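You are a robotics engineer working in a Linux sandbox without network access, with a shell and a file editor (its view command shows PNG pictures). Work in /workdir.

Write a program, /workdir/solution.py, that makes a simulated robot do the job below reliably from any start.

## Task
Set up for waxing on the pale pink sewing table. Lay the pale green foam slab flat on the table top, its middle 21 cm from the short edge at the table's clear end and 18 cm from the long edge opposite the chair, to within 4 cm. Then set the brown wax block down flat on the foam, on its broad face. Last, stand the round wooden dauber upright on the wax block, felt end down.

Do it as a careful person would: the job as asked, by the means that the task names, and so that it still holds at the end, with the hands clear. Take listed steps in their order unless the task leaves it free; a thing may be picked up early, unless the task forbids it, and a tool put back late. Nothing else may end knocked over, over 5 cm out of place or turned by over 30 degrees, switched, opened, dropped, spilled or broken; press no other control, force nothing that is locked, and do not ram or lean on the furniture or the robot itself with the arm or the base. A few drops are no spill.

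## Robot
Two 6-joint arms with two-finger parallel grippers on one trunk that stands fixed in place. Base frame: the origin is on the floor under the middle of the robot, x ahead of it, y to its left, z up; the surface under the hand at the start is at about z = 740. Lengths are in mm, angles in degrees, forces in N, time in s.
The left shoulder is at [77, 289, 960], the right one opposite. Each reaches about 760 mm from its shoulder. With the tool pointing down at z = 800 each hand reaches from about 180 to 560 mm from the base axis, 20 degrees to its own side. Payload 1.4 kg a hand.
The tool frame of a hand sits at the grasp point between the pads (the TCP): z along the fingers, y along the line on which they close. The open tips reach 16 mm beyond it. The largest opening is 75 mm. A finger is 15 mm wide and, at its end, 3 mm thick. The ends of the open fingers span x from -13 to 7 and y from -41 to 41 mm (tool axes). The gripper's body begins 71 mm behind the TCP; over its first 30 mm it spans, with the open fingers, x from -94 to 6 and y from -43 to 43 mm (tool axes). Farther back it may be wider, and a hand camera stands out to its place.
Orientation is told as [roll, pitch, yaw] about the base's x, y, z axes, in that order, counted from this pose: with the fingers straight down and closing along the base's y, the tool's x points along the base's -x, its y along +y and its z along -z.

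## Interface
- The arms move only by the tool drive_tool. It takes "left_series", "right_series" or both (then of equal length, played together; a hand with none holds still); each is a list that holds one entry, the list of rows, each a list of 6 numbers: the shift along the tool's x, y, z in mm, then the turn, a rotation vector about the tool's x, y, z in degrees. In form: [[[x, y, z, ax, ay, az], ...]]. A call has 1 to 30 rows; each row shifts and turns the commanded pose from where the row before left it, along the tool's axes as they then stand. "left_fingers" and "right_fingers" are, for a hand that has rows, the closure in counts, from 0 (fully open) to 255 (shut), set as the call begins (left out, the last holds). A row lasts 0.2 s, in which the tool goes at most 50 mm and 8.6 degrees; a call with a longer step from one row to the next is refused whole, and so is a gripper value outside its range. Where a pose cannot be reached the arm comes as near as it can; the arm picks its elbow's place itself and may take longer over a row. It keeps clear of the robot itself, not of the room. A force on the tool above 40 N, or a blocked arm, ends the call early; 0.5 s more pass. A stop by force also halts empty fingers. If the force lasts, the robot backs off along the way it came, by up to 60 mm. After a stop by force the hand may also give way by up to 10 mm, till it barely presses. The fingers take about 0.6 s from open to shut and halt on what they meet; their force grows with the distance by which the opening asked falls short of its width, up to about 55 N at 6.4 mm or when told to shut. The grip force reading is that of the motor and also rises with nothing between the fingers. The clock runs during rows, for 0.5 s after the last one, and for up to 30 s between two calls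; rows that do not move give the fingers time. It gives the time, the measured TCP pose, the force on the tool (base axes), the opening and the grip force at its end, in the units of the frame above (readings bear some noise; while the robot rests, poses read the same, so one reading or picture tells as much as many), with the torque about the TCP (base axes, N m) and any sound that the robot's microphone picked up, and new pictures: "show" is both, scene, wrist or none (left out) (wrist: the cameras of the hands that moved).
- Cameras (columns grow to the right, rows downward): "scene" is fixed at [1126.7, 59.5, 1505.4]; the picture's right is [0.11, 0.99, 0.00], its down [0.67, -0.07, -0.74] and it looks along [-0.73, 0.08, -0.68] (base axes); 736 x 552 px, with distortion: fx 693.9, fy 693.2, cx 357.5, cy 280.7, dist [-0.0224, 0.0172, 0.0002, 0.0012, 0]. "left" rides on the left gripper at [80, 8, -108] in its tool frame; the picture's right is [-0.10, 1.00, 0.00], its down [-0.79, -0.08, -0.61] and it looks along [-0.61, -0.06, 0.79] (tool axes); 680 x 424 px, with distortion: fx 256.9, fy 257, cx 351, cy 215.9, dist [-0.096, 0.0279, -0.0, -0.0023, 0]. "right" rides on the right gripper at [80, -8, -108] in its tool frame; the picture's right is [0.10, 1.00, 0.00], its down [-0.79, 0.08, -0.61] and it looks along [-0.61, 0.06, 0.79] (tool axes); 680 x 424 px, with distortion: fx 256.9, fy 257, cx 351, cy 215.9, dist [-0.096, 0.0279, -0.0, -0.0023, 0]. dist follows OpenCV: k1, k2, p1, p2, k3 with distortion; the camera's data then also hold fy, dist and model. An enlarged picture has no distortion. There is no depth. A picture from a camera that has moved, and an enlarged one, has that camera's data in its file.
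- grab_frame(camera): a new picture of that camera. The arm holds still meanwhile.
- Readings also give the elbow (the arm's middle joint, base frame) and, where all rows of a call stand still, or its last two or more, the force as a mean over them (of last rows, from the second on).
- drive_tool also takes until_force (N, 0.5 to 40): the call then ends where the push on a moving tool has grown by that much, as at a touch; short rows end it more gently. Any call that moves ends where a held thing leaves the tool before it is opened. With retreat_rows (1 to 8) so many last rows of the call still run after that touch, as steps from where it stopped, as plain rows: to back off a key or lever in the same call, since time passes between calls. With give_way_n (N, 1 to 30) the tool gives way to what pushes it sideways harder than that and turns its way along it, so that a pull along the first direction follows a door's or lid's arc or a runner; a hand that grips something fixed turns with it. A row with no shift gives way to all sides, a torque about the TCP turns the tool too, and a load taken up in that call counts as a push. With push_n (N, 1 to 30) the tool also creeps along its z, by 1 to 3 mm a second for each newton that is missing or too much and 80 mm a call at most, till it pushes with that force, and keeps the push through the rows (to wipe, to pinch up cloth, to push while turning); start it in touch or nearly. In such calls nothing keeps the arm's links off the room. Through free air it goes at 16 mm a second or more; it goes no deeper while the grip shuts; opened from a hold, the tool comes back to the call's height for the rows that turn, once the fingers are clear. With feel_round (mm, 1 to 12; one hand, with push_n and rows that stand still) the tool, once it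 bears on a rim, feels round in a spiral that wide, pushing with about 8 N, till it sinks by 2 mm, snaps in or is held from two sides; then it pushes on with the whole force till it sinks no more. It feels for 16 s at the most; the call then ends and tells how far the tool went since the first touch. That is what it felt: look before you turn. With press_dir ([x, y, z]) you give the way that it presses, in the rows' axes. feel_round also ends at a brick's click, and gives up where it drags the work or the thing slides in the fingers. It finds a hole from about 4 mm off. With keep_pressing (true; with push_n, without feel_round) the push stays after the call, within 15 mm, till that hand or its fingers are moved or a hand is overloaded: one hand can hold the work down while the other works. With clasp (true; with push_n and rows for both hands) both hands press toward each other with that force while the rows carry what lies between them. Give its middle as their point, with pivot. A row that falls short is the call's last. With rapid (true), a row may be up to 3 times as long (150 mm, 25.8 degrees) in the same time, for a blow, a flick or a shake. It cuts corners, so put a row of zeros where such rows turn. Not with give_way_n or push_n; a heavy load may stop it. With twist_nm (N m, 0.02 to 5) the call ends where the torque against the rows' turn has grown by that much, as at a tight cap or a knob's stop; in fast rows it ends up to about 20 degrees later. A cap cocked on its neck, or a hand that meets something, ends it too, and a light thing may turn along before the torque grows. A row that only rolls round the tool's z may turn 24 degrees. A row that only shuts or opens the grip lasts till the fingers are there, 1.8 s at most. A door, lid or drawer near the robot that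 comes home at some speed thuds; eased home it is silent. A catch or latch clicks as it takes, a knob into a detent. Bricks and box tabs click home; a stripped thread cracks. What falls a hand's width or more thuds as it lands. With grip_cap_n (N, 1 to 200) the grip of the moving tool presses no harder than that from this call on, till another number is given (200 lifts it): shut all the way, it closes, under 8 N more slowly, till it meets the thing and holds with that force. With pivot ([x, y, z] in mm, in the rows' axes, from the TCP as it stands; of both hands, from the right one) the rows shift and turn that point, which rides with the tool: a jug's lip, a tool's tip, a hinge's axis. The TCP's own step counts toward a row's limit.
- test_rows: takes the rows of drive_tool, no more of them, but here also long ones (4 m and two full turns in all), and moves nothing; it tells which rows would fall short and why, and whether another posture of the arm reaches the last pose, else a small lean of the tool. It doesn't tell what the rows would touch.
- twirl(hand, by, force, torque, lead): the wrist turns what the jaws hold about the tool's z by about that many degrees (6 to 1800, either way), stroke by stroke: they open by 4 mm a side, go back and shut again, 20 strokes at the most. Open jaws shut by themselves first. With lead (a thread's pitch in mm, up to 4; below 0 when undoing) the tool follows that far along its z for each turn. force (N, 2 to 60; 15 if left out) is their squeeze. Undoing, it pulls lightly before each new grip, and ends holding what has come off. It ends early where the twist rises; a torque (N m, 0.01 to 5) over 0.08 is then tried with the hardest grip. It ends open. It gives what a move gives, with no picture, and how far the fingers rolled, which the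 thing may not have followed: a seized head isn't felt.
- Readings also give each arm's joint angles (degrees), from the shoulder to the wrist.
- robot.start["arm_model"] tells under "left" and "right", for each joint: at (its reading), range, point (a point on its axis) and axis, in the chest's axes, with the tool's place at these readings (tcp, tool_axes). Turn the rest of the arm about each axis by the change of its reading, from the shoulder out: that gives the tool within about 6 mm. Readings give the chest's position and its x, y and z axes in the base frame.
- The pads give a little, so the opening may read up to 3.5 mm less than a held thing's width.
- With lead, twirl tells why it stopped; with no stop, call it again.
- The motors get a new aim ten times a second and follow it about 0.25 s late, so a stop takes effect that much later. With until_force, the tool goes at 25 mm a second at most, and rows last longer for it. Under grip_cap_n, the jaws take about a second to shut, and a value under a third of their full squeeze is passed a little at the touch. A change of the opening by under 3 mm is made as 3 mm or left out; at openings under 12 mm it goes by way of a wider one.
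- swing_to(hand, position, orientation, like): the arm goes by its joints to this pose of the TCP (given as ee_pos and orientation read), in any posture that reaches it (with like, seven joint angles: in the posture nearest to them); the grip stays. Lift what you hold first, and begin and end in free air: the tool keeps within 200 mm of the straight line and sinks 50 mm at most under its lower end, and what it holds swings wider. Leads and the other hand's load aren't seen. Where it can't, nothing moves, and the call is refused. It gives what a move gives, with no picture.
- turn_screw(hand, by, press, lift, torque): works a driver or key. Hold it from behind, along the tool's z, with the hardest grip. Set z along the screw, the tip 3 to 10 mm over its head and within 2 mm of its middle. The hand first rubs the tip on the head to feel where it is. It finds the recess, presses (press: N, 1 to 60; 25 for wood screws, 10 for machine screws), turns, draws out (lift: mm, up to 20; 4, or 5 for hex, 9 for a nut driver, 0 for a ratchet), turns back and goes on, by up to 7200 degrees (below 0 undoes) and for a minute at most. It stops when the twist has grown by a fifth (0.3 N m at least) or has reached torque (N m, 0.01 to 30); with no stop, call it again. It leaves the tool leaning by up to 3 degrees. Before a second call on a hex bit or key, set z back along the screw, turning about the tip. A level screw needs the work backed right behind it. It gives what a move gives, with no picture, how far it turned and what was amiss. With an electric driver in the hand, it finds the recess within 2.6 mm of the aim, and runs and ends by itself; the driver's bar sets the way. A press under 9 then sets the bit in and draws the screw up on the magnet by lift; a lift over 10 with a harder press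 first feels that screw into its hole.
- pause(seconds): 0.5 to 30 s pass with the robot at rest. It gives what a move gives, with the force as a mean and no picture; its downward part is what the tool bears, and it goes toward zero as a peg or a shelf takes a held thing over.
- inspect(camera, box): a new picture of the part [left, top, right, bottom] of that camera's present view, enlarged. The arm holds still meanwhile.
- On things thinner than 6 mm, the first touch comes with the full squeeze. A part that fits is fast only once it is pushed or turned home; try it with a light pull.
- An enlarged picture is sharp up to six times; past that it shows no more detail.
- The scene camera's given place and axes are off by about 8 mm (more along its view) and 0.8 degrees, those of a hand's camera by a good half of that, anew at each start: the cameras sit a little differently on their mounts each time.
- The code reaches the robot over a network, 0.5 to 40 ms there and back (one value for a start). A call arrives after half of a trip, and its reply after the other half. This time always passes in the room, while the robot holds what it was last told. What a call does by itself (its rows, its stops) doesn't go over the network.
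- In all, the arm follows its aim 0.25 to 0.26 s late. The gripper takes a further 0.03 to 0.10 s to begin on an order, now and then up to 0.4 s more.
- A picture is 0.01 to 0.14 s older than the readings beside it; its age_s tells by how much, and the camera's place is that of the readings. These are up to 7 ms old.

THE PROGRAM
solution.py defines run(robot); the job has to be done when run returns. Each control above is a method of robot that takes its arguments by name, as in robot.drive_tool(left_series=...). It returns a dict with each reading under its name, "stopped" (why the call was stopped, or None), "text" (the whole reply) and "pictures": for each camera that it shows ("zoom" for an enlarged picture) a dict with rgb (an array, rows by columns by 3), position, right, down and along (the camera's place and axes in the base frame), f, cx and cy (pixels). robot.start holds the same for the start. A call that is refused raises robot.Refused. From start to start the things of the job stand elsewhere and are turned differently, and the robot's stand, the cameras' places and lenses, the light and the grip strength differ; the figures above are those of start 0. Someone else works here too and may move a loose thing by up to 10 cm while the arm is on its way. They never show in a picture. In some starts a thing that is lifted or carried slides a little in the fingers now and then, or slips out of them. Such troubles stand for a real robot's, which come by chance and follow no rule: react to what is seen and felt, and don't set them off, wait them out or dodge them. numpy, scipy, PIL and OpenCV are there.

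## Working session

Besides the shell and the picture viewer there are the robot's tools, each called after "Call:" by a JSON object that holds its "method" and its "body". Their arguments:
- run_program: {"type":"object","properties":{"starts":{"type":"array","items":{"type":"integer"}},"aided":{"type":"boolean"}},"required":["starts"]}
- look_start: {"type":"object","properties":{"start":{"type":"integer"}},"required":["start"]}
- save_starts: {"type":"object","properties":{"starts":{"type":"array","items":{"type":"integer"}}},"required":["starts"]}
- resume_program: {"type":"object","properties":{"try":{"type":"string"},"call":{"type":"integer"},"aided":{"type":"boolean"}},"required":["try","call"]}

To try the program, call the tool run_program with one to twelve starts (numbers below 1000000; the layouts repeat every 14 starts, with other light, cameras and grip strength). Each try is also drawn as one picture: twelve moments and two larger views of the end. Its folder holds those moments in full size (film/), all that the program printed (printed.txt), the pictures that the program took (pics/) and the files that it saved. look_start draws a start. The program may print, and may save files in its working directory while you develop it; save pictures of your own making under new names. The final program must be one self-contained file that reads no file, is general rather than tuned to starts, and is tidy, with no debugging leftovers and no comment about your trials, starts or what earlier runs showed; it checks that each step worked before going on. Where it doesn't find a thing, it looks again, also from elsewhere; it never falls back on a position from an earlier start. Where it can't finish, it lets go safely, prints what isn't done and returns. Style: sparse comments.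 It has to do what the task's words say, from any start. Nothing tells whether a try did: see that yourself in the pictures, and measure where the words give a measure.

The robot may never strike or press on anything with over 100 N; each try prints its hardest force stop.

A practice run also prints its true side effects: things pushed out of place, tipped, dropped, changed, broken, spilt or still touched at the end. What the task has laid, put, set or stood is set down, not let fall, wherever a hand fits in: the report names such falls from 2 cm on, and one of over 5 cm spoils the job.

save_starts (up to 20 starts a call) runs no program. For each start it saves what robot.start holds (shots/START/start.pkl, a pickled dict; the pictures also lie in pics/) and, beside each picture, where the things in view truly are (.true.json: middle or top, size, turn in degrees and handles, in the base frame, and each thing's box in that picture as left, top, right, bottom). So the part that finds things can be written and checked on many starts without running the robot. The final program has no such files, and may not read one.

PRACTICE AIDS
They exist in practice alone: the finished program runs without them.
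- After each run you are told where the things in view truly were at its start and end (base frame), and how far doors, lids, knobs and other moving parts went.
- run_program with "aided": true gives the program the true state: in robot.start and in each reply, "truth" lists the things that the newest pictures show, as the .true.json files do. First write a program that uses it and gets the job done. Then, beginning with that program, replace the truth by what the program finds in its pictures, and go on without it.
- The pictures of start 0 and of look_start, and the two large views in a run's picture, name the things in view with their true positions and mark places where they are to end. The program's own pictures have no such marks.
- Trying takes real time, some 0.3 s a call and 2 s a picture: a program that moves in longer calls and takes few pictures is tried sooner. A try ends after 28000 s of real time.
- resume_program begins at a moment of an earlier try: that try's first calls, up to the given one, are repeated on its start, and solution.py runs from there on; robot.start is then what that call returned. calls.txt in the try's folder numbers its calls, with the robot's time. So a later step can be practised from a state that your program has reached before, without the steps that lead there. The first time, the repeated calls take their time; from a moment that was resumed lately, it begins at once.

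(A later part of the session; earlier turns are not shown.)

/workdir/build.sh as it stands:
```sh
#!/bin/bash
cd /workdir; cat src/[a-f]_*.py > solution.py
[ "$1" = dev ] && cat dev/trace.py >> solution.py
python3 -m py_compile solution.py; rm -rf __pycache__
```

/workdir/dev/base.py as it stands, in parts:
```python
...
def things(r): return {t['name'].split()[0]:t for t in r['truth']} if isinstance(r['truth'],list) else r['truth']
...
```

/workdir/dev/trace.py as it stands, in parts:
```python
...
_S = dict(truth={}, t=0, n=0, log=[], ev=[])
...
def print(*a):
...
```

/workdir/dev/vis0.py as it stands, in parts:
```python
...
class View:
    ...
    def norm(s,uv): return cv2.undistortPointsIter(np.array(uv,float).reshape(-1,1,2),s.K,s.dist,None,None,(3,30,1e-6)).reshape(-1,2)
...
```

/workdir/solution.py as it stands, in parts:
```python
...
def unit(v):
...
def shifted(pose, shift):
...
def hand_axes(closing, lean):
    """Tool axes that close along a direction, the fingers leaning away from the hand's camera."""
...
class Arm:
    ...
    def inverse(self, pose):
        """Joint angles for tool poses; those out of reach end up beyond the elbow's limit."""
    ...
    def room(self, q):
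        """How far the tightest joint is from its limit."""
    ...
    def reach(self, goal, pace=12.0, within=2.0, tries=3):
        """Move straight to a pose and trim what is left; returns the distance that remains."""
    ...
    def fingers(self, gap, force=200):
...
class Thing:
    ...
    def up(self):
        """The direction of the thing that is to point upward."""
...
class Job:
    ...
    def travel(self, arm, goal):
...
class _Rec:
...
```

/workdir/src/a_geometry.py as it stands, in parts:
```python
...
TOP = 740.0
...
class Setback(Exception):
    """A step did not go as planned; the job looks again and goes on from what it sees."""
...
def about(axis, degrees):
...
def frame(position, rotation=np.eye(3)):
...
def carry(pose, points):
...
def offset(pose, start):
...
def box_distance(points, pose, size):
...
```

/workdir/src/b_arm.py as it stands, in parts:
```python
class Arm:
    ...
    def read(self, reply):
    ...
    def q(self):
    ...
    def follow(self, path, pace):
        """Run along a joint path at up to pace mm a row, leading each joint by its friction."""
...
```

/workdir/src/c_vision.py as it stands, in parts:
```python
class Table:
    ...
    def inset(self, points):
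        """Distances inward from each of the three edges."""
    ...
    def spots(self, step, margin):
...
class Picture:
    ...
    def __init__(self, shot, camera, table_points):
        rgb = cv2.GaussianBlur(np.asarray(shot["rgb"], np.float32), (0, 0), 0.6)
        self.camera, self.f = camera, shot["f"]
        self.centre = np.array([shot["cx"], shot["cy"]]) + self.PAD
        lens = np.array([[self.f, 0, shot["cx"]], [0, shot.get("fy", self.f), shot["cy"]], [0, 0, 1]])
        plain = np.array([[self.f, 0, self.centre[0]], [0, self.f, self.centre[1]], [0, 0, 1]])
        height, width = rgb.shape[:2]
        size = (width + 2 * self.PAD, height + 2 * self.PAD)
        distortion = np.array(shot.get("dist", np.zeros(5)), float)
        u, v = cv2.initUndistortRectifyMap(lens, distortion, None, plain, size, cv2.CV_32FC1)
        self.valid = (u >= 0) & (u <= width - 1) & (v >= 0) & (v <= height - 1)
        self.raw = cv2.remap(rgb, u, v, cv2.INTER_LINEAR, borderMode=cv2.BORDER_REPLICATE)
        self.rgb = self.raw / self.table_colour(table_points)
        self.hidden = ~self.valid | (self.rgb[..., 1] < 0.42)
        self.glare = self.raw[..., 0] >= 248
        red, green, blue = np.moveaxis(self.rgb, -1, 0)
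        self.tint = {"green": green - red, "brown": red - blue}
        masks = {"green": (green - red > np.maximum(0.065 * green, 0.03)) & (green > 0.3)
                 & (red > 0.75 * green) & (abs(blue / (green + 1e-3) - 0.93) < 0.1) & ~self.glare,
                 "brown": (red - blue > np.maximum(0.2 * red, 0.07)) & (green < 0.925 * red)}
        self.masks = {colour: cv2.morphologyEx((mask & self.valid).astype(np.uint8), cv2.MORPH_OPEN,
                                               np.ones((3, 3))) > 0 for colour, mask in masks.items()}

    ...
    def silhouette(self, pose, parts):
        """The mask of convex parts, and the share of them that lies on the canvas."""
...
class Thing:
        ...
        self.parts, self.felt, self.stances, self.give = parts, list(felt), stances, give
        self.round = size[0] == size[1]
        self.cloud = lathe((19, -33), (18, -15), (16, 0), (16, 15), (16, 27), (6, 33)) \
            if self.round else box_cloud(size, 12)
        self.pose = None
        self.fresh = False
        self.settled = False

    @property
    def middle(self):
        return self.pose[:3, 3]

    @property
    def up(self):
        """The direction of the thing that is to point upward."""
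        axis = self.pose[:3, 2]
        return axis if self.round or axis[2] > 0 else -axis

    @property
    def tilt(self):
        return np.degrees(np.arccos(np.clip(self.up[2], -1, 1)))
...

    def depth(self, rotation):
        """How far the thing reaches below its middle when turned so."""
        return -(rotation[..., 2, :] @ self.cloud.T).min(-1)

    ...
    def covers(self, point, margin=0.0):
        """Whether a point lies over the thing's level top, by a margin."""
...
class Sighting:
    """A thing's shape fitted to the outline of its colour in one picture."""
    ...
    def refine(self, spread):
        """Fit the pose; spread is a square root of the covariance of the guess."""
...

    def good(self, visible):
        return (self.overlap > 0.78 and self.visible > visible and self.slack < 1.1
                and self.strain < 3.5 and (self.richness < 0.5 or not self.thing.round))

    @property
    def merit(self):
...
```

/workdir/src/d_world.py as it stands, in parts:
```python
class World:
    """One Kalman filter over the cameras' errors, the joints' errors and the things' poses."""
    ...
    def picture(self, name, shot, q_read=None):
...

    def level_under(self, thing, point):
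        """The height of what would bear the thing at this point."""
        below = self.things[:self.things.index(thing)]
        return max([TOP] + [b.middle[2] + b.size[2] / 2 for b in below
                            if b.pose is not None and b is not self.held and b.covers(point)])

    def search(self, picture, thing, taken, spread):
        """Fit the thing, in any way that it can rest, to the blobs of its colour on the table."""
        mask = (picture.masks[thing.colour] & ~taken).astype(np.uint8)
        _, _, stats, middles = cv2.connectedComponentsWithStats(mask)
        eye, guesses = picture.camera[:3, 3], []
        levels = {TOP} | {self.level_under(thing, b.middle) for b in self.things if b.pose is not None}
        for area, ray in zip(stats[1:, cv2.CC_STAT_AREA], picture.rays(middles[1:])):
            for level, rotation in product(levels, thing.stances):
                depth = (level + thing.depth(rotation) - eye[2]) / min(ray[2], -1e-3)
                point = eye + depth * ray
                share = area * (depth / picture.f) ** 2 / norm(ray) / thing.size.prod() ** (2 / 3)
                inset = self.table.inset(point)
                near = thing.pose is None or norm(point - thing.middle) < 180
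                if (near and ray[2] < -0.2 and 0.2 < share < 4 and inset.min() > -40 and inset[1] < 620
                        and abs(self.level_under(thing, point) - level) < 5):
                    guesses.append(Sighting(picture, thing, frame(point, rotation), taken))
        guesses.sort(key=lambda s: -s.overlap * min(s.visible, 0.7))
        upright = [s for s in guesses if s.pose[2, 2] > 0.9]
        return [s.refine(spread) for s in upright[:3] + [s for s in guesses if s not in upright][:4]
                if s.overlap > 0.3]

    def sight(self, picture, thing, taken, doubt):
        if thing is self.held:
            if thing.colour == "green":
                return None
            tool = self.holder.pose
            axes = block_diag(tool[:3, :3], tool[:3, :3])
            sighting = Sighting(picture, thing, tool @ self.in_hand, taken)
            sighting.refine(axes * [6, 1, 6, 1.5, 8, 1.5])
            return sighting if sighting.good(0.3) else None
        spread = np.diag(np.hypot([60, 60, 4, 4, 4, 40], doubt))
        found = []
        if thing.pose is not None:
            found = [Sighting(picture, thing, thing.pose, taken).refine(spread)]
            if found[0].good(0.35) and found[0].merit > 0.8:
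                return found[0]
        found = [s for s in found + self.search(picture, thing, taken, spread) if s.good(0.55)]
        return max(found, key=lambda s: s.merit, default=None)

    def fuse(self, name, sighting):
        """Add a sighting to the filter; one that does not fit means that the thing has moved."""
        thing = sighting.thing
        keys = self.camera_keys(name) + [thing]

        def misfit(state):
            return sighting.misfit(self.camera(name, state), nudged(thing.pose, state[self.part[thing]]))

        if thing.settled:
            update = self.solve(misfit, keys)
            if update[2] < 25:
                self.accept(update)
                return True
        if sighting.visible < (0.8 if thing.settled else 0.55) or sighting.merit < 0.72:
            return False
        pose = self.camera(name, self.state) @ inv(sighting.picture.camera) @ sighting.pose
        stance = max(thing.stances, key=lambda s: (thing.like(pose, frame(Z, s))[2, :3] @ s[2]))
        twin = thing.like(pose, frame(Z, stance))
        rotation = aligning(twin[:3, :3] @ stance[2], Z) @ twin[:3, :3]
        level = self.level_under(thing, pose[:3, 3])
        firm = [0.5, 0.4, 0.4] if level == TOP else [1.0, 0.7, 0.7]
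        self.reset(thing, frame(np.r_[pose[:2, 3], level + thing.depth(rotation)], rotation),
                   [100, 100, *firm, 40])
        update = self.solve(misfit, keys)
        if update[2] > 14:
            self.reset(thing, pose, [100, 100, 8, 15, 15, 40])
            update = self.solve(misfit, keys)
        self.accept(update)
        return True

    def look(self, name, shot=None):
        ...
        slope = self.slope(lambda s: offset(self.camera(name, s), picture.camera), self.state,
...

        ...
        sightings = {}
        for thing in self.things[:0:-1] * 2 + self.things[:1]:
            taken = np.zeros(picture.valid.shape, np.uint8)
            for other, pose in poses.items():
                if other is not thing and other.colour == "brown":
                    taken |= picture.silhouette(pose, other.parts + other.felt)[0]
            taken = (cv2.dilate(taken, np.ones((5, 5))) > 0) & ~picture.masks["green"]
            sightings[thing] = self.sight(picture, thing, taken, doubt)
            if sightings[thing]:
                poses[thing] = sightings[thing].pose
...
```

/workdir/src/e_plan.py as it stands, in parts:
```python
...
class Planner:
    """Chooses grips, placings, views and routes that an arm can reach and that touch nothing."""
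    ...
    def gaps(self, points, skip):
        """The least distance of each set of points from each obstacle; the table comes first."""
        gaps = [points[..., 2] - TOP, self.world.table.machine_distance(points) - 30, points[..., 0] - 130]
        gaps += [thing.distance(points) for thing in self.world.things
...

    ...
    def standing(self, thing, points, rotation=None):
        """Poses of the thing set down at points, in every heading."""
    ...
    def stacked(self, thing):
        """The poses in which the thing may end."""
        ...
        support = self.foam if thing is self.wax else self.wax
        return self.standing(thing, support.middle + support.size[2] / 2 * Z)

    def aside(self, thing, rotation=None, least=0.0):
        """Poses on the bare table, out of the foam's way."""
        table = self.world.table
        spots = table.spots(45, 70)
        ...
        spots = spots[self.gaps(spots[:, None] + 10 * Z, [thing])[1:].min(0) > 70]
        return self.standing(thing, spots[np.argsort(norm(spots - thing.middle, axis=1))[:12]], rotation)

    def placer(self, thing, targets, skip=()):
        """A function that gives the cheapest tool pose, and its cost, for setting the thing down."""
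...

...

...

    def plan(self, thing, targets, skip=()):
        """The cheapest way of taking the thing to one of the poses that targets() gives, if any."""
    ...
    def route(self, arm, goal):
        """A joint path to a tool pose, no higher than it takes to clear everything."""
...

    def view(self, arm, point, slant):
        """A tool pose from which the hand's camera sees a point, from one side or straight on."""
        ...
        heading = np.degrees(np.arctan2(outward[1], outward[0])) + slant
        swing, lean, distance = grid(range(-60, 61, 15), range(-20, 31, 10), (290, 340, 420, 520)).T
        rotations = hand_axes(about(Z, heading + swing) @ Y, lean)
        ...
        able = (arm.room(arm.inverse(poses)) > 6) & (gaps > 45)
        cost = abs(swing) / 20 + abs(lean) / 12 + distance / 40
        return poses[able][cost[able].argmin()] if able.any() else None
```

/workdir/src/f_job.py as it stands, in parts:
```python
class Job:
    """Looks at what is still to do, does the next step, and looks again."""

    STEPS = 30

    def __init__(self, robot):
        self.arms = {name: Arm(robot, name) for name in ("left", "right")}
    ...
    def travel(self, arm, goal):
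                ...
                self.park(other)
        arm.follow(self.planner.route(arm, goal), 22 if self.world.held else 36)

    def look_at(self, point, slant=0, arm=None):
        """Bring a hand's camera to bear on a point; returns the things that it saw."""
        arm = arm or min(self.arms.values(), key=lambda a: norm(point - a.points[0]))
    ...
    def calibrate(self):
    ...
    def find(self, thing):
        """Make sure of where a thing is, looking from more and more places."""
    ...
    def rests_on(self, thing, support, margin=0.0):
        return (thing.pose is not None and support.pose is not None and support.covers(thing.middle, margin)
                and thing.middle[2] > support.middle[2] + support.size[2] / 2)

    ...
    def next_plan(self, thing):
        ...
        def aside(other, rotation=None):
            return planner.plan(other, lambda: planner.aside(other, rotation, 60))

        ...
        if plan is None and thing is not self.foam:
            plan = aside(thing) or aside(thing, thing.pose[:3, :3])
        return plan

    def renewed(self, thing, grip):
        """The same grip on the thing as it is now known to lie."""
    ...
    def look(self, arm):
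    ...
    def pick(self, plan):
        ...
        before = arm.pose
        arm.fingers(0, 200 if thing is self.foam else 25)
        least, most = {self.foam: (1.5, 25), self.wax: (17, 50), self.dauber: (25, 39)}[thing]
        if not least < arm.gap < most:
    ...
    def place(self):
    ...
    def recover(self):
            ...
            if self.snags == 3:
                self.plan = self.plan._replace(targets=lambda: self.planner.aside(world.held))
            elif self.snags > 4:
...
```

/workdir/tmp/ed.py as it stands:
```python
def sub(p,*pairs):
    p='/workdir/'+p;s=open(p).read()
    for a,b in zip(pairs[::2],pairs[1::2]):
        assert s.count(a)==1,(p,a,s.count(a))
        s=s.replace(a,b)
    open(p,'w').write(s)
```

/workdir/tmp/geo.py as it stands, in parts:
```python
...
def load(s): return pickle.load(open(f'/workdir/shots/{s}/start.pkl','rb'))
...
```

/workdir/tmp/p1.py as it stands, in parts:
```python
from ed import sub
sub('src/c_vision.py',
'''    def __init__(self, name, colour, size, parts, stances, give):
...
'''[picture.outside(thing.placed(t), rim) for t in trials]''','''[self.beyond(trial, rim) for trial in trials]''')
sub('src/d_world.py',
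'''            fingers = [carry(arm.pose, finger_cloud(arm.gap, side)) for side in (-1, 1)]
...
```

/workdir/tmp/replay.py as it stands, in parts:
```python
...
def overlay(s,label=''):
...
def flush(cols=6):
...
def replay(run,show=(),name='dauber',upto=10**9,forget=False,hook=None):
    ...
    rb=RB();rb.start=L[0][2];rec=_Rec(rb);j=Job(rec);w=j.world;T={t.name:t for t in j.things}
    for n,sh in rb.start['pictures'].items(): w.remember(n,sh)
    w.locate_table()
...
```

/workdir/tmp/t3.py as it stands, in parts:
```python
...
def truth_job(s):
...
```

```bash
cd /workdir/tmp; cat > p2.py <<'EOF'
from ed import sub
s=open('/workdir/src/d_world.py').read()
a=s.index('    def sight(self');b=s.index('    def fuse(self')
s=s[:a]+'''    def sight(self, picture, thing, others, doubt):
        """The best fit of the thing in a picture, given the poses of the other brown things."""
        taken = np.zeros(picture.valid.shape, np.uint8)
        for other, pose in others.items():
            taken |= picture.silhouette(pose, other.parts + other.felt)[0]
        taken = (cv2.dilate(taken, np.ones((5, 5))) > 0) & ~picture.masks["green"]
        if thing is self.held:
            if thing.colour == "green":
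                return None
            tool = self.holder.pose
            axes = block_diag(tool[:3, :3], tool[:3, :3])
            sighting = Sighting(picture, thing, tool @ self.in_hand, taken)
            sighting.refine(axes * [6, 1, 6, 1.5, 8, 1.5])
            return sighting if sighting.good(0.3) else None
        spread = np.diag(np.hypot([60, 60, 4, 4, 4, 40], doubt))
        found = []
        if thing.pose is not None:
            found = [Sighting(picture, thing, thing.pose, taken).refine(spread)]
            if found[0].good(0.35) and found[0].merit > 0.8:
                return found[0]
        found += self.search(picture, thing, taken, spread)
        if thing.round:
            for wax, pose in others.items():
                found.append(Sighting(picture, thing, frame(pose[:3, 3] + 44 * Z), taken).refine(spread))
                found = [s for s in found if box_distance(carry(s.pose, thing.cloud), pose, wax.size).min() > -9]
        return max((s for s in found if s.good(0.55)), key=lambda s: s.merit, default=None)

'''+s[b:]
open('/workdir/src/d_world.py','w').write(s)
sub('src/d_world.py',
'''            taken = np.zeros(picture.valid.shape, np.uint8)
            for other, pose in poses.items():
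                if other is not thing and other.colour == "brown":
                    taken |= picture.silhouette(pose, other.parts + other.felt)[0]
            taken = (cv2.dilate(taken, np.ones((5, 5))) > 0) & ~picture.masks["green"]
            sightings[thing] = self.sight(picture, thing, taken, doubt)
''','''            others = {t: pose for t, pose in poses.items() if t is not thing and t.colour == "brown"}
            sightings[thing] = self.sight(picture, thing, others, doubt)
''',
'''        if sighting.visible < (0.8 if thing.settled else 0.55) or sighting.merit < 0.72:''',
'''        if not sighting.good(0.8 if thing.settled else 0.55) or sighting.merit < 0.72:''')
sub('src/c_vision.py',
'''    def good(self, visible):
        return (self.overlap''','''    def good(self, visible):
        if self.thing.round and self.pose[2, 2] > 0.95 and self.pose[2, 3] > TOP + 48:
            # Standing on the wax, little but the knob shows against another colour.
            visible *= 0.4
        return (self.overlap''')
EOF
python3 p2.py; cd ..; ./build.sh dev; cd tmp; time python3 replay.py 009_start8:87,88,91,92,94,97 009_start9:170,172,174  | grep -v "^  [0-9]"
```

```text
 87 126.2 look r f [8 2 0]/ t0 | W [9 2 1]/0 t0 | d [10  1  1]/0 t0
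 88 126.2 look s F [8 2 0]/ t0 | W [9 2 1]/0 t0 | D [9 1 1]/0 t0
 91 133.7 look l F [8 2 0]/ t0 | W [9 2 1]/0 t0 | D [8 1 1]/0 t0
 92 133.7 look s F [8 2 0]/ t0 | W [9 2 1]/0 t0 | D [8 1 1]/0 t0
 94 137.8 look l F [8 2 0]/ t0 | W [8 3 1]/0 t0 | D [8 1 1]/0 t0
 95 137.8 look s F [8 2 0]/ t0 | W [8 3 1]/0 t0 | D [8 1 1]/0 t0
 97 143.5 look l F [8 2 0]/ t0 | W [8 2 1]/0 t0 | D [8 1 1]/0 t0
170 232.3 look l F [4 9 0]/ t0 | W [4 9 0]/0 t0 | d [-23 -61  38]/93 t0
171 232.3 look s F [4 9 0]/ t0 | w [4 9 0]/0 t0 | d [-23 -61  38]/93 t0
173 237.1 look l F [4 9 0]/ t0 | W [4 9 0]/0 t0 | d [-23 -61  38]/93 t0
174 237.1 look s F [4 9 0]/ t0 | w [4 9 0]/0 t0 | d [-23 -61  38]/93 t0
real	0m46.692s
user	0m44.920s
sys	0m3.460s
```

View /workdir/tmp/a.png

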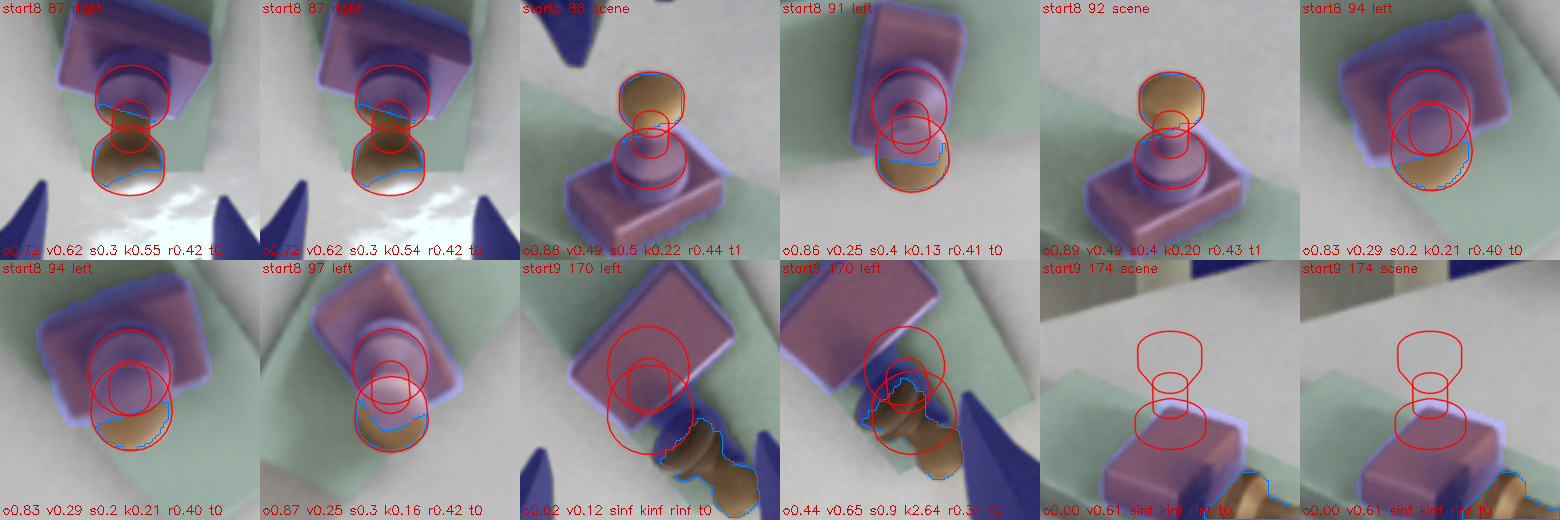

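```bash
cd /workdir/tmp; cat > t4.py <<'EOF'
from replay import *
import replay as R
L=pickle.load(open('/workdir/runs/009_start8/log.pkl','rb'));im=L[87][2]['pictures']['right']['rgb'];builtins.print(im.max((0,1)),np.percentile(im.reshape(-1,3),99.5,axis=0))
se=World.search
def search(w,p,t,taken,spread):
    r=se(w,p,t,taken,spread)
    if R._S['n'] in(170,173,174) and t.round:
        for s in r[-5:]:overlay(s,str(R._S['n']))
        builtins.print(R._S['n'],len(r))
    return r
World.search=search
replay('009_start9',upto=174);flush()
EOF
python3 t4.py
```

```text
[201 203 203] [196. 198. 199.]
170 0
170 0
173 0
173 0
174 0
174 0
```

View /workdir/tmp/a.png

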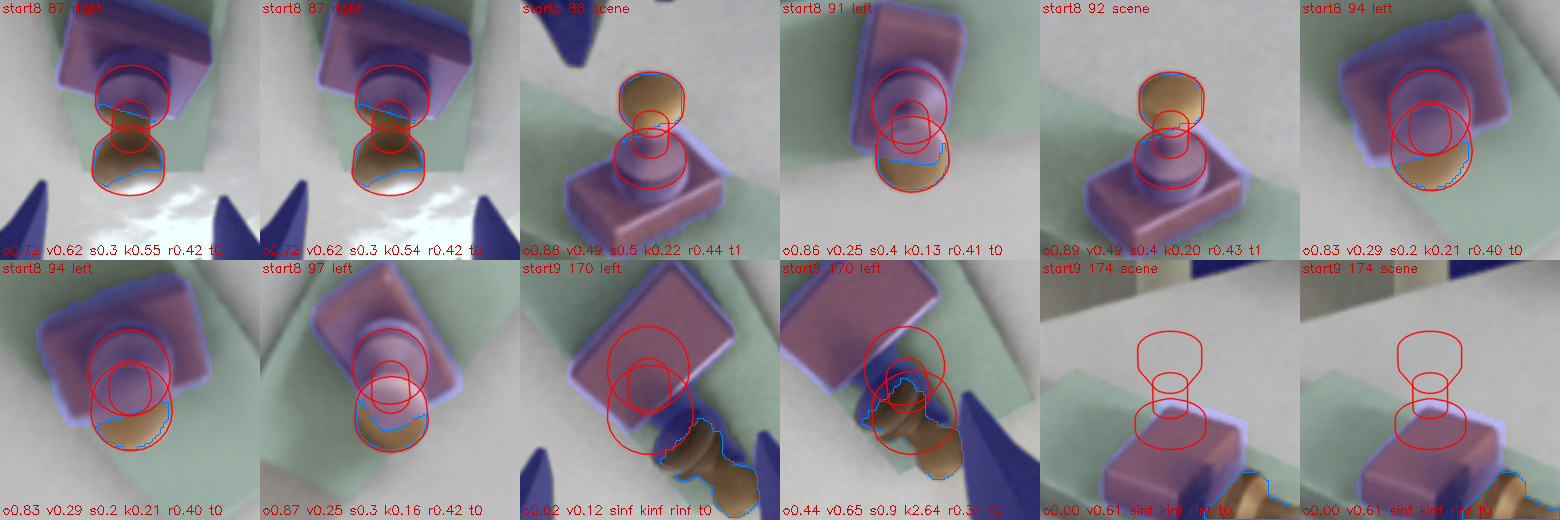

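```bash
cd /workdir/tmp; cat > p3.py <<'EOF'
from ed import sub
sub('src/d_world.py',
'''        levels = {TOP} | {self.level_under(thing, b.middle) for b in self.things if b.pose is not None}
''','''        levels = [TOP] + [b.top for b in self.bearers(thing)]
''',
'''    def level_under(self, thing, point):
        """The height of what would bear the thing at this point."""
        below = self.things[:self.things.index(thing)]
        return max([TOP] + [b.middle[2] + b.size[2] / 2 for b in below
                            if b.pose is not None and b is not self.held and b.covers(point)])
''','''    def bearers(self, thing):
        return [b for b in self.things[:self.things.index(thing)] if b.pose is not None and b is not self.held]

    def level_under(self, thing, point):
        """The height of what would bear the thing at this point."""
        return max([TOP] + [b.top for b in self.bearers(thing) if b.covers(point)])
''')
sub('src/c_vision.py',
'''        self.glare = self.raw[..., 0] >= 248
''','''        self.glare = (self.raw[..., 0] >= 248) | (self.rgb[..., 2] > 1.22)
''',
'''    def depth(self, rotation):''','''    @property
    def top(self):
        return self.middle[2] + self.size[2] / 2

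    def depth(self, rotation):''')
sub('src/e_plan.py','support.middle + support.size[2] / 2 * Z','np.r_[support.middle[:2], support.top]')
sub('src/f_job.py','thing.middle[2] > support.middle[2] + support.size[2] / 2','thing.middle[2] > support.top')
EOF
python3 p3.py; cd ..; ./build.sh dev; cd tmp; python3 t4.py
```

```text
[201 203 203] [196. 198. 199.]
170 5
170 5
```

View /workdir/tmp/a.png

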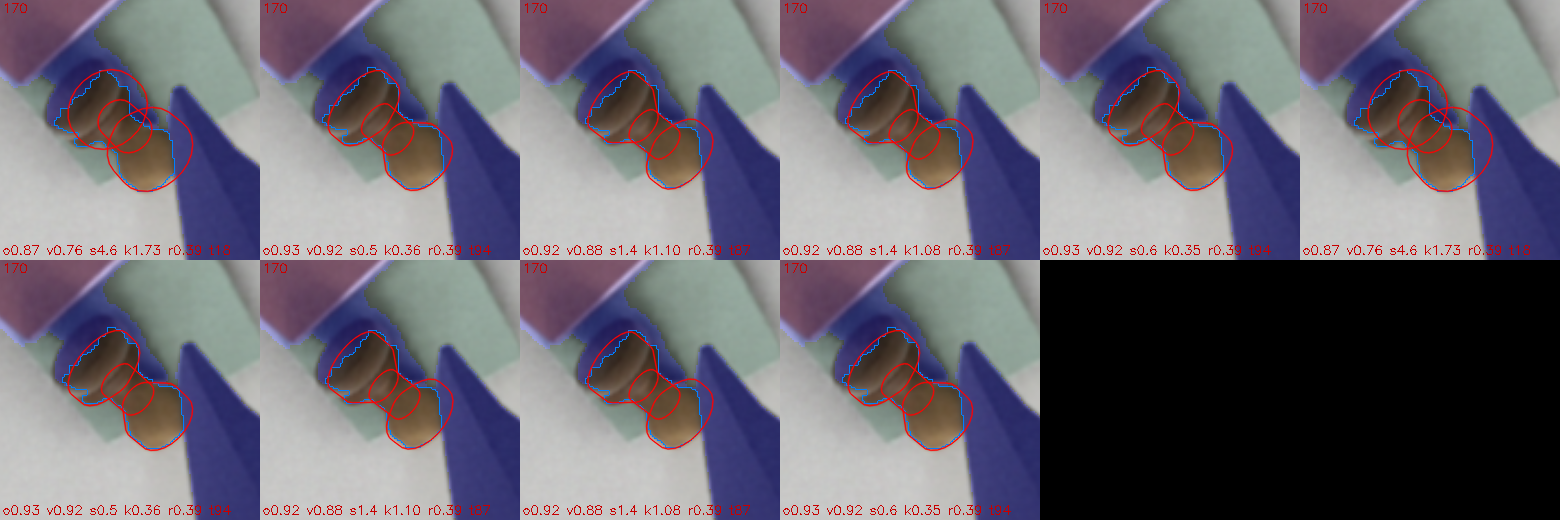

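```bash
cd /workdir/tmp; cat > p4.py <<'EOF'
from ed import sub
sub('src/e_plan.py',
'points[..., 0] - 130]','points[..., 0] - 160]',
'''    def aside(self, thing, rotation=None, least=0.0):
        """Poses on the bare table, out of the foam's way."""
''','''    def aside(self, thing, rotation=None, least=0.0):
        """A function that gives poses on the bare table, out of the foam's way."""
''',
'''        return self.standing(thing, spots[np.argsort(norm(spots - thing.middle, axis=1))[:12]], rotation)
''','''        spots = spots[np.argsort(norm(spots - thing.middle, axis=1))[:12]]
        return lambda: self.standing(thing, spots, rotation)
''',
'''    def view(self, arm, point, slant):''','''    def view(self, arm, point, slant, low=0):''',
'''range(-20, 31, 10), (290''','''range(-20, 41, 10), (290''',
'''abs(lean) / 12 + distance''','''abs(lean - low) / 12 + distance''')
sub('src/f_job.py',
'''planner.plan(other, lambda: planner.aside(other, rotation, 60))''','''planner.plan(other, planner.aside(other, rotation, 60))''',
'''targets=lambda: self.planner.aside(world.held))''','''targets=self.planner.aside(world.held))''',
'''        arm.follow(self.planner.route(arm, goal), 22 if self.world.held else 36)
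''','''        arm.follow(self.planner.route(arm, goal), 22 if self.world.held else 36)
        if norm(offset(goal, arm.pose)[:3]) > 25:
            raise Setback("the arm falls short")
''')
EOF
python3 p4.py; cd ..; ./build.sh dev; cd tmp; cat > t5.py <<'EOF'
from t3 import *
import builtins
s=int(sys.argv[1]);j=truth_job(s);P=j.planner;w=j.world;f,wx,d=j.things
builtins.print(j.arms['left'].limits.T)
f.pose=frame(w.table.goal+11*Z,about(Z,30));wx.pose=frame(w.table.goal+33*Z)
for x,y in [(400,-100),(500,-200),(600,-250),(550,-50),(650,0),(520,200),(330,0),(700,-150)]:
    o=[]
    for yaw in range(0,360,30):
        d.pose=frame([x,y,TOP+18],about(Z,yaw)@about(Y,93))  # knob points along yaw
        p=P.plan(d,lambda:P.stacked(d));q=p or P.plan(d,P.aside(d,None,0))
        o.append('S'+p.arm.name[0] if p else 'a'+q.arm.name[0] if q else '..')
    builtins.print((x,y),round(w.table.inset(d.middle).min()),' '.join(o),flush=True)
EOF
time python3 t5.py 0 | tail -12
```

```text
[[-148.  -88.   20.  -88.    2. -118.]
 [ 173.  118.  175.   88.  178.  118.]]
(400, -100) 87 Sr Sr Sl Sl Sl Sl Sl Sl Sr Sr Sr Sr
(500, -200) 71 .. .. .. Sr Sr Sr Sr Sr Sr Sr Sr ..
(600, -250) 86 .. .. .. .. Sr Sr Sr Sr Sr .. .. ..
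(550, -50) 219 .. .. .. Sl Sl Sl Sl Sr Sr Sr .. ..
(650, 0) 206 .. .. .. .. Sl Sl .. Sr Sr .. .. ..
(520, 200) 144 .. .. Sl Sl Sl Sl Sl Sl Sl Sl .. ..
(330, 0) 123 .. .. .. .. .. .. .. .. .. .. .. ..
(700, -150) 72 .. .. .. .. .. .. Sr Sr .. .. .. ..
real	0m10.200s
user	0m9.625s
sys	0m0.894s
```

```bash
cd /workdir/tmp; cat > p5.py <<'EOF'
from ed import sub
s=open('/workdir/src/e_plan.py').read()
a=s.index('    def aside(self');b=s.index('    def placer(self')
s=s[:a]+'''    def aside(self, thing, rotation=None, least=0.0):
        """A function that gives poses on the bare table, just out of the foam's way."""
        table = self.world.table
        spots = table.spots(45, 70)
        moved, off = norm(spots - thing.middle, axis=1), norm(spots - table.goal, axis=1)
        free = (off > 165) & (moved > least) & (self.gaps(spots[:, None] + 10 * Z, [thing])[1:].min(0) > 70)
        spots = spots[free][np.argsort((moved + 1.5 * off)[free])[:14]]
        return lambda: self.standing(thing, spots, rotation)

    def swung(self, thing):
        """The same for the lying dauber, its knob toward the robot so that it can be stood up."""
        poses = self.aside(thing, thing.pose[:3, :3])()
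        return lambda: poses[(poses[:, :2, 2] * unit(poses[:, :2, 3])).sum(1) < -0.85]

'''+s[b:]
open('/workdir/src/e_plan.py','w').write(s)
sub('src/f_job.py',
'''            plan = aside(thing) or aside(thing, thing.pose[:3, :3])
''','''            plan = aside(thing)
        if plan is None and thing is self.dauber and thing.tilt > 30:
            plan = planner.plan(thing, planner.swung(thing))
''',
'''arm.fingers(0, 200 if thing is self.foam else 25)''','''arm.fingers(*self.PINCH if thing is self.foam else (0, 25))''',
'''(1.5, 25), self.wax''','''(1.5, 45), self.wax''',
'''    STEPS = 30
''','''    STEPS = 30
    PINCH = 0, 200
''')
EOF
python3 p5.py; cd ..; cat > dev/e7.py <<'EOF'


def run(robot):
    robot=_Rec(robot);j=Job(robot);w=j.world;P=j.planner;f=j.foam
    j.calibrate()
    def T(): return np.array(_S['truth']['foam slab']['centre']),np.array(_S['truth']['foam slab']['corners'])
    def yaw(c): d=c[1]-c[0]+c[2]-c[3];return np.degrees(np.arctan2(d[1],d[0]))
    V=VARIANTS
    home=f.middle*[1,1,0]+TOP*Z;G=Planner.grips;cur={}
    def grips(p,t):
        g,c=G(p,t);k=(cur['lean']-20)//5;return g[4*k:4*k+4],c[4*k:4*k+4]
    Planner.grips=grips
    j.holding=lambda:True
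    for k,(bite,lean,gap,force) in enumerate(V):
      try:
        P.BITE=bite;cur['lean']=lean;j.PINCH=gap,force;f.fresh=False;w.look('scene');j.find(f)
        pt=w.table.goal if norm(f.middle-w.table.goal)>130 else home+[-40,20,0]
        plan=P.plan(f,lambda:P.standing(f,pt))
        if plan is None: print('V',V[k],'no plan');continue
        arm=plan.arm;c0,k0=T();n0=_S['n']
        j.pick(plan);g0=(arm.gap,arm.squeeze);robot.grab_frame(camera=arm.name);c1,k1=T();h1=arm.pose
        rise=h1[2,3]-(f.pose@inv(w.in_hand))[2,3]
        lg=j.let_go;rec={}
        def let_go(a):
            robot.grab_frame(camera=a.name);rec['c']=T();rec['g']=(a.gap,a.squeeze);rec['h']=a.pose;rec['F']=_S['log'][-2][2].get(a.name+'_contact_force');lg(a)
        j.let_go=let_go
        try: j.place()
        finally: j.let_go=lg
        w.look('scene');c4,k4=T();c3,k3=rec['c']
        drift=carry(inv(rec['h']),c3)[0]-carry(inv(h1),c1)[0]
        print('V',V[k],n0,arm.name[0],'grip',g0,rec['g'],'rise %.0f'%rise,'close',(c1-c0).round(),'%.0f'%(yaw(k1)-yaw(k0)),'drift %.0f'%norm(drift),'F',rec['F'],'open',(c4-c3).round(),'miss',(c4-pt-(c0-f0 if 0 else 0))[:2].round(),'est',(f.middle-pt)[:2].round())
      except Setback as e:
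        print('V',V[k],'setback',e,arm.gap,arm.squeeze);j.let_go(arm)
    _pk.dump(_S['log'], open('log.pkl', 'wb'));open('trace.txt', 'w').write('\n'.join(_OUT) + '\n')
EOF
./build.sh dev; cat dev/e7.py >> solution.py; echo "VARIANTS=[(25,35,0,10),(32,35,0,10),(32,35,18,200),(25,35,12,200),(32,35,0,20),(32,25,0,10),(32,45,0,10),(36,35,24,200),(32,35,0,6),(32,35,10,200)]" >> solution.py
```

```text
(no output)
```

Call:
{"method": "run_program", "body": {"starts": [0,9], "aided": true}}

```text
start 0: the program ran to its end; ended at 87 s after 54 calls; force stops 0; side effects: none; picture: runs/012_start0/film.png
truly, at the start (base frame, mm): foam block middle [673.0, -43.0, 751.0]; second sewing table top top [523.0, 226.0, 740.0], turned -135.0 degrees; leather wax block middle [313.0, -39.0, 751.0], turned -144.0 degrees; felt dauber middle [545.0, -159.0, 773.0], turned 63.0 degrees
truly, at the end (base frame, mm): foam block middle [682.0, -34.0, 751.0]; second sewing table top top [523.0, 226.0, 740.0], turned -135.0 degrees; leather wax block middle [313.0, -39.0, 751.0], turned -144.0 degrees; felt dauber middle [545.0, -159.0, 773.0], turned 63.0 degrees
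25    STOP stopped in row 4 (right hand): the held thing left the tool; the commanded pose is now the measured one
25 V (25, 35, 0, 10) setback stopped in row 4 (right hand): the held thing left the tool; the commanded pose is now the measured one 0.0 31.7
29 V (32, 35, 0, 10) no plan
30 V (32, 35, 18, 200) no plan
31 V (25, 35, 12, 200) no plan
32 V (32, 35, 0, 20) no plan
33 V (32, 25, 0, 10) no plan
48    STOP stopped in row 1 (left hand): the held thing left the tool; the commanded pose is now the measured one
48 V (32, 45, 0, 10) setback stopped in row 1 (left hand): the held thing left the tool; the commanded pose is now the measured one 0.0 21.6
52 V (36, 35, 24, 200) no plan
53 V (32, 35, 0, 6) no plan
54 V (32, 35, 10, 200) no plan

start 9: the program ran to its end; ended at 274 s after 218 calls; force stops 0; side effects: none; picture: runs/012_start9/film.png
truly, at the start (base frame, mm): foam block middle [638.0, -8.0, 751.0]; second sewing table top top [488.0, 262.0, 740.0], turned -135.0 degrees; leather wax block middle [431.0, -145.0, 751.0], turned -7.0 degrees; felt dauber middle [564.0, -201.0, 773.0], turned 107.0 degrees
truly, at the end (base frame, mm): foam block middle [430.0, 78.0, 751.0]; second sewing table top top [488.0, 262.0, 740.0], turned -135.0 degrees; leather wax block middle [431.0, -145.0, 751.0], turned -7.0 degrees; felt dauber middle [564.0, -201.0, 773.0], turned 107.0 degrees
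25    STOP stopped in row 3 (left hand): the held thing left the tool; the commanded pose is now the measured one
25 V (25, 35, 0, 10) setback stopped in row 3 (left hand): the held thing left the tool; the commanded pose is now the measured one 0.0 41.1
55 V (32, 35, 0, 10) 29 l grip (25.5, 6.5) (0.3, 3.2) rise 2 close [-2.  0.  1.] -4 drift 40 F [-3.2, 1.3, 9.2] open [-22.  -5.   0.] miss [10. -4.] est [15.  3.]
67    STOP stopped in row 6 (left hand): the held thing left the tool; the commanded pose is now the measured one
67 V (32, 35, 18, 200) setback stopped in row 6 (left hand): the held thing left the tool; the commanded pose is now the measured one 17.7 5.4
83    STOP stopped in row 4 (left hand): the held thing left the tool; the commanded pose is now the measured one
99 V (25, 35, 12, 200) 71 l grip (13.6, 10.8) (13.3, 10.2) rise 3 close [1. 0. 1.] -1 drift 10 F [4.6, 0.4, 5.6] open [ 2. -5.  0.] miss [ -8. -19.] est [-3. -7.]
113 V (32, 35, 0, 20) setback the fingers missed the foam slab 0.7 38.0
132    STOP stopped in row 6 (left hand): the held thing left the tool; the commanded pose is now the measured one
132 V (32, 25, 0, 10) setback stopped in row 6 (left hand): the held thing left the tool; the commanded pose is now the measured one 0.0 18.1
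150    STOP stopped in row 4 (left hand): the held thing left the tool; the commanded pose is now the measured one
150 V (32, 45, 0, 10) setback stopped in row 4 (left hand): the held thing left the tool; the commanded pose is now the measured one 0.0 41.2
172    STOP stopped in row 5 (left hand): the held thing left the tool; the commanded pose is now the measured one
172 V (36, 35, 24, 200) setback stopped in row 5 (left hand): the held thing left the tool; the commanded pose is now the measured one 24.1 4.6
203 V (32, 35, 0, 6) 176 l grip (39.8, 3.9) (0.0, 4.6) rise 1 close [ 0. -1.  0.] -2 drift 34 F [-4.4, 1.7, 10.6] open [-8. -3.  0.] miss [20.  1.] est [23.  9.]
213    STOP stopped in row 2 (left hand): the held thing left the tool; the commanded pose is now the measured one
215    STOP stopped in row 4 (left hand): the held thing left the tool; the commanded pose is now the measured one
215 V (32, 35, 10, 200) setback stopped in row 4 (left hand): the held thing left the tool; the commanded pose is now the measured one 9.9 0.1
```

```bash
cd /workdir; cat > dev/e8.py <<'EOF'


def run(robot):
    robot=_Rec(robot);j=Job(robot);w=j.world;P=j.planner;f=j.foam;arm=j.arms['left']
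    j.calibrate()
    def T():
        robot.grab_frame(camera='left');return np.array(_S['truth']['foam slab']['centre']),np.array(_S['truth']['foam slab']['corners'])
    def yaw(c): d=c[1]-c[0]+c[2]-c[3];return np.degrees(np.arctan2(d[1],d[0]))
    def soft(fn,*a,**k):
        try: return fn(*a,**k)
        except Setback as e: print('   (',str(e)[:70],')')
    for k,(mode,along,opening,depth,gap) in enumerate(VARIANTS):
        f.fresh=False;w.look('scene');j.find(f)
        out=unit((f.middle-arm.points[0])*[1,1,0]);want=np.cross(Z,out)
        c=f.pose[:3,along]*[1,1,0];c=unit(c*np.sign(c@want))
        R=hand_axes(c,10);g=frame(np.r_[f.middle[:2],f.top-depth]-R@[1,0,16],R)
        arm.fingers(opening);j.travel(arm,shifted(g,45*Z));w.look('left')
        c0,k0=T();arm.reach(g,pace=6,tries=2);h0=arm.pose;F=_S['log'][-1][2]['left_contact_force']
        if mode=='pinch': arm.fingers(gap)
        g0=arm.gap,arm.squeeze;c1,k1=T()
        sh=unit((w.table.goal-f.middle)*[1,1,0])*(60 if norm(w.table.goal-f.middle)>150 else -60)
        if mode=='pinch':
            soft(arm.reach,shifted(g,45*Z),pace=8,tries=1);c2,k2=T()
            soft(arm.reach,shifted(g,45*Z+sh),pace=15,tries=1);soft(arm.reach,shifted(g,sh+depth*Z*.5),pace=8,tries=1)
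        else:
            soft(arm.reach,shifted(g,sh),pace=8,tries=1);c2,k2=T()
        h3=arm.pose;g1=arm.gap,arm.squeeze;F2=_S['log'][-1][2].get('left_contact_force');arm.fingers(opening);soft(arm.reach,shifted(arm.pose,50*Z),pace=10,tries=1);c4,k4=T()
        print('V',VARIANTS[k],_S['n'],'deep %.1f'%(depth-(h0[2,3]-g[2,3])),'F',F,F2,'grip',g0,g1,'close',(c1-c0).round(),'lift',(k2[:,2]-751).round(),'hand',(h3-h0)[:2,3].round(),'foam',(c4-c0).round(),'yaw %.0f'%(yaw(k4)-yaw(k0)))
    _pk.dump(_S['log'], open('log.pkl', 'wb'));open('trace.txt', 'w').write('\n'.join(_OUT) + '\n')
EOF
./build.sh dev; cat dev/e8.py >> solution.py; echo "VARIANTS=[('drag',0,75,6,0),('drag',0,75,12,0),('pinch',0,75,12,25),('pinch',1,75,12,25),('pinch',0,75,17,25),('pinch',1,75,17,25),('pinch',1,75,17,10),('pinch',0,50,17,10),('pinch',1,75,17,40)]" >> solution.py
```

```text
(no output)
```

Call:
{"method": "run_program", "body": {"starts": [9], "aided": true}}

```text
start 9: the program crashed; ended at 36 s after 13 calls; force stops 0; side effects: none; picture: runs/013_start9/film.png
truly, at the start (base frame, mm): foam block middle [638.0, -8.0, 751.0]; second sewing table top top [488.0, 262.0, 740.0], turned -135.0 degrees; leather wax block middle [431.0, -145.0, 751.0], turned -7.0 degrees; felt dauber middle [564.0, -201.0, 773.0], turned 107.0 degrees
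truly, at the end (base frame, mm): foam block middle [638.0, -8.0, 751.0]; second sewing table top top [488.0, 262.0, 740.0], turned -135.0 degrees; leather wax block middle [431.0, -145.0, 751.0], turned -7.0 degrees; felt dauber middle [564.0, -201.0, 773.0], turned 107.0 degrees
Traceback (most recent call last):
  File "solution.py", line 1416, in run
    arm.fingers(opening);j.travel(arm,shifted(g,45*Z));w.look('left')
                         ~~~~~~~~^^^^^^^^^^^^^^^^^^^^^
  File "solution.py", line 1347, in g
    r = f(self, *a, **k)
  File "solution.py", line 1060, in travel
    raise Setback("the arm falls short")
<run_path>.Setback: the arm falls short
```

```bash
cd /workdir; python3 - <<'EOF'
s=open('dev/e8.py').read()
s=s.replace("R=hand_axes(c,10);g=frame(np.r_[f.middle[:2],f.top-depth]-R@[1,0,16],R)",
"""m=min([f.middle+sg*55*f.pose[:3,0] for sg in(-1,1)],key=lambda p:norm(p-arm.points[0]))
        for lean in (0,10,20,30,40):
            R=hand_axes(c,lean);g=frame(np.r_[m[:2],f.top-depth]-R@[1,0,16],R)
            if arm.room(arm.inverse(np.array([g,shifted(g,50*Z)]))).min()>3:break
        else: print('unreachable',VARIANTS[k]);continue
        print('lean',lean)""")
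open('dev/e8.py','w').write(s)
EOF
./build.sh dev; cat dev/e8.py >> solution.py; echo "VARIANTS=[('drag',1,75,6,0),('drag',1,75,12,0),('pinch',1,75,12,25),('pinch',1,75,17,25),('pinch',0,75,12,25),('pinch',0,75,17,25),('pinch',1,75,17,10),('pinch',1,50,17,10),('pinch',1,75,17,40),('drag',1,40,8,0),('drag',1,0,10,0)]" >> solution.py
```

```text
(no output)
```

Call:
{"method": "run_program", "body": {"starts": [9], "aided": true}}

```text
start 9: the program ran to its end; ended at 78 s after 51 calls; force stops 0; side effects: none; picture: runs/014_start9/film.png
truly, at the start (base frame, mm): foam block middle [638.0, -8.0, 751.0]; second sewing table top top [488.0, 262.0, 740.0], turned -135.0 degrees; leather wax block middle [431.0, -145.0, 751.0], turned -7.0 degrees; felt dauber middle [564.0, -201.0, 773.0], turned 107.0 degrees
truly, at the end (base frame, mm): foam block middle [648.0, -13.0, 751.0]; second sewing table top top [488.0, 262.0, 740.0], turned -135.0 degrees; leather wax block middle [431.0, -145.0, 751.0], turned -7.0 degrees; felt dauber middle [564.0, -201.0, 773.0], turned 107.0 degrees
11 unreachable ('drag', 1, 75, 6, 0)
12 unreachable ('drag', 1, 75, 12, 0)
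13 unreachable ('pinch', 1, 75, 12, 25)
14 unreachable ('pinch', 1, 75, 17, 25)
15 lean 40
22    STOP stopped in row 1 (left hand): the held thing left the tool; the commanded pose is now the measured one
30 V ('pinch', 0, 75, 12, 25) 30 deep 3.5 F [3.1, -2.5, 5.0] [-0.7, 0.4, 1.4] grip (24.1, 0.7) (23.8, 0.0) close [ 7. -3.  0.] lift [ 0. -1. -1.  0.] hand [-61.  21.] foam [ 5. -1.  0.] yaw -0
31 lean 40
38    STOP stopped in row 1 (left hand): the held thing left the tool; the commanded pose is now the measured one
46 V ('pinch', 0, 75, 17, 25) 46 deep 8.5 F [2.7, -2.0, 6.8] [0.1, 0.0, 1.9] grip (25.5, 0.1) (25.5, 0.2) close [ 8. -6.  0.] lift [ 0. -1. -1.  0.] hand [-64.  20.] foam [ 5. -4.  0.] yaw -1
47 unreachable ('pinch', 1, 75, 17, 10)
48 unreachable ('pinch', 1, 50, 17, 10)
49 unreachable ('pinch', 1, 75, 17, 40)
50 unreachable ('drag', 1, 40, 8, 0)
51 unreachable ('drag', 1, 0, 10, 0)
```

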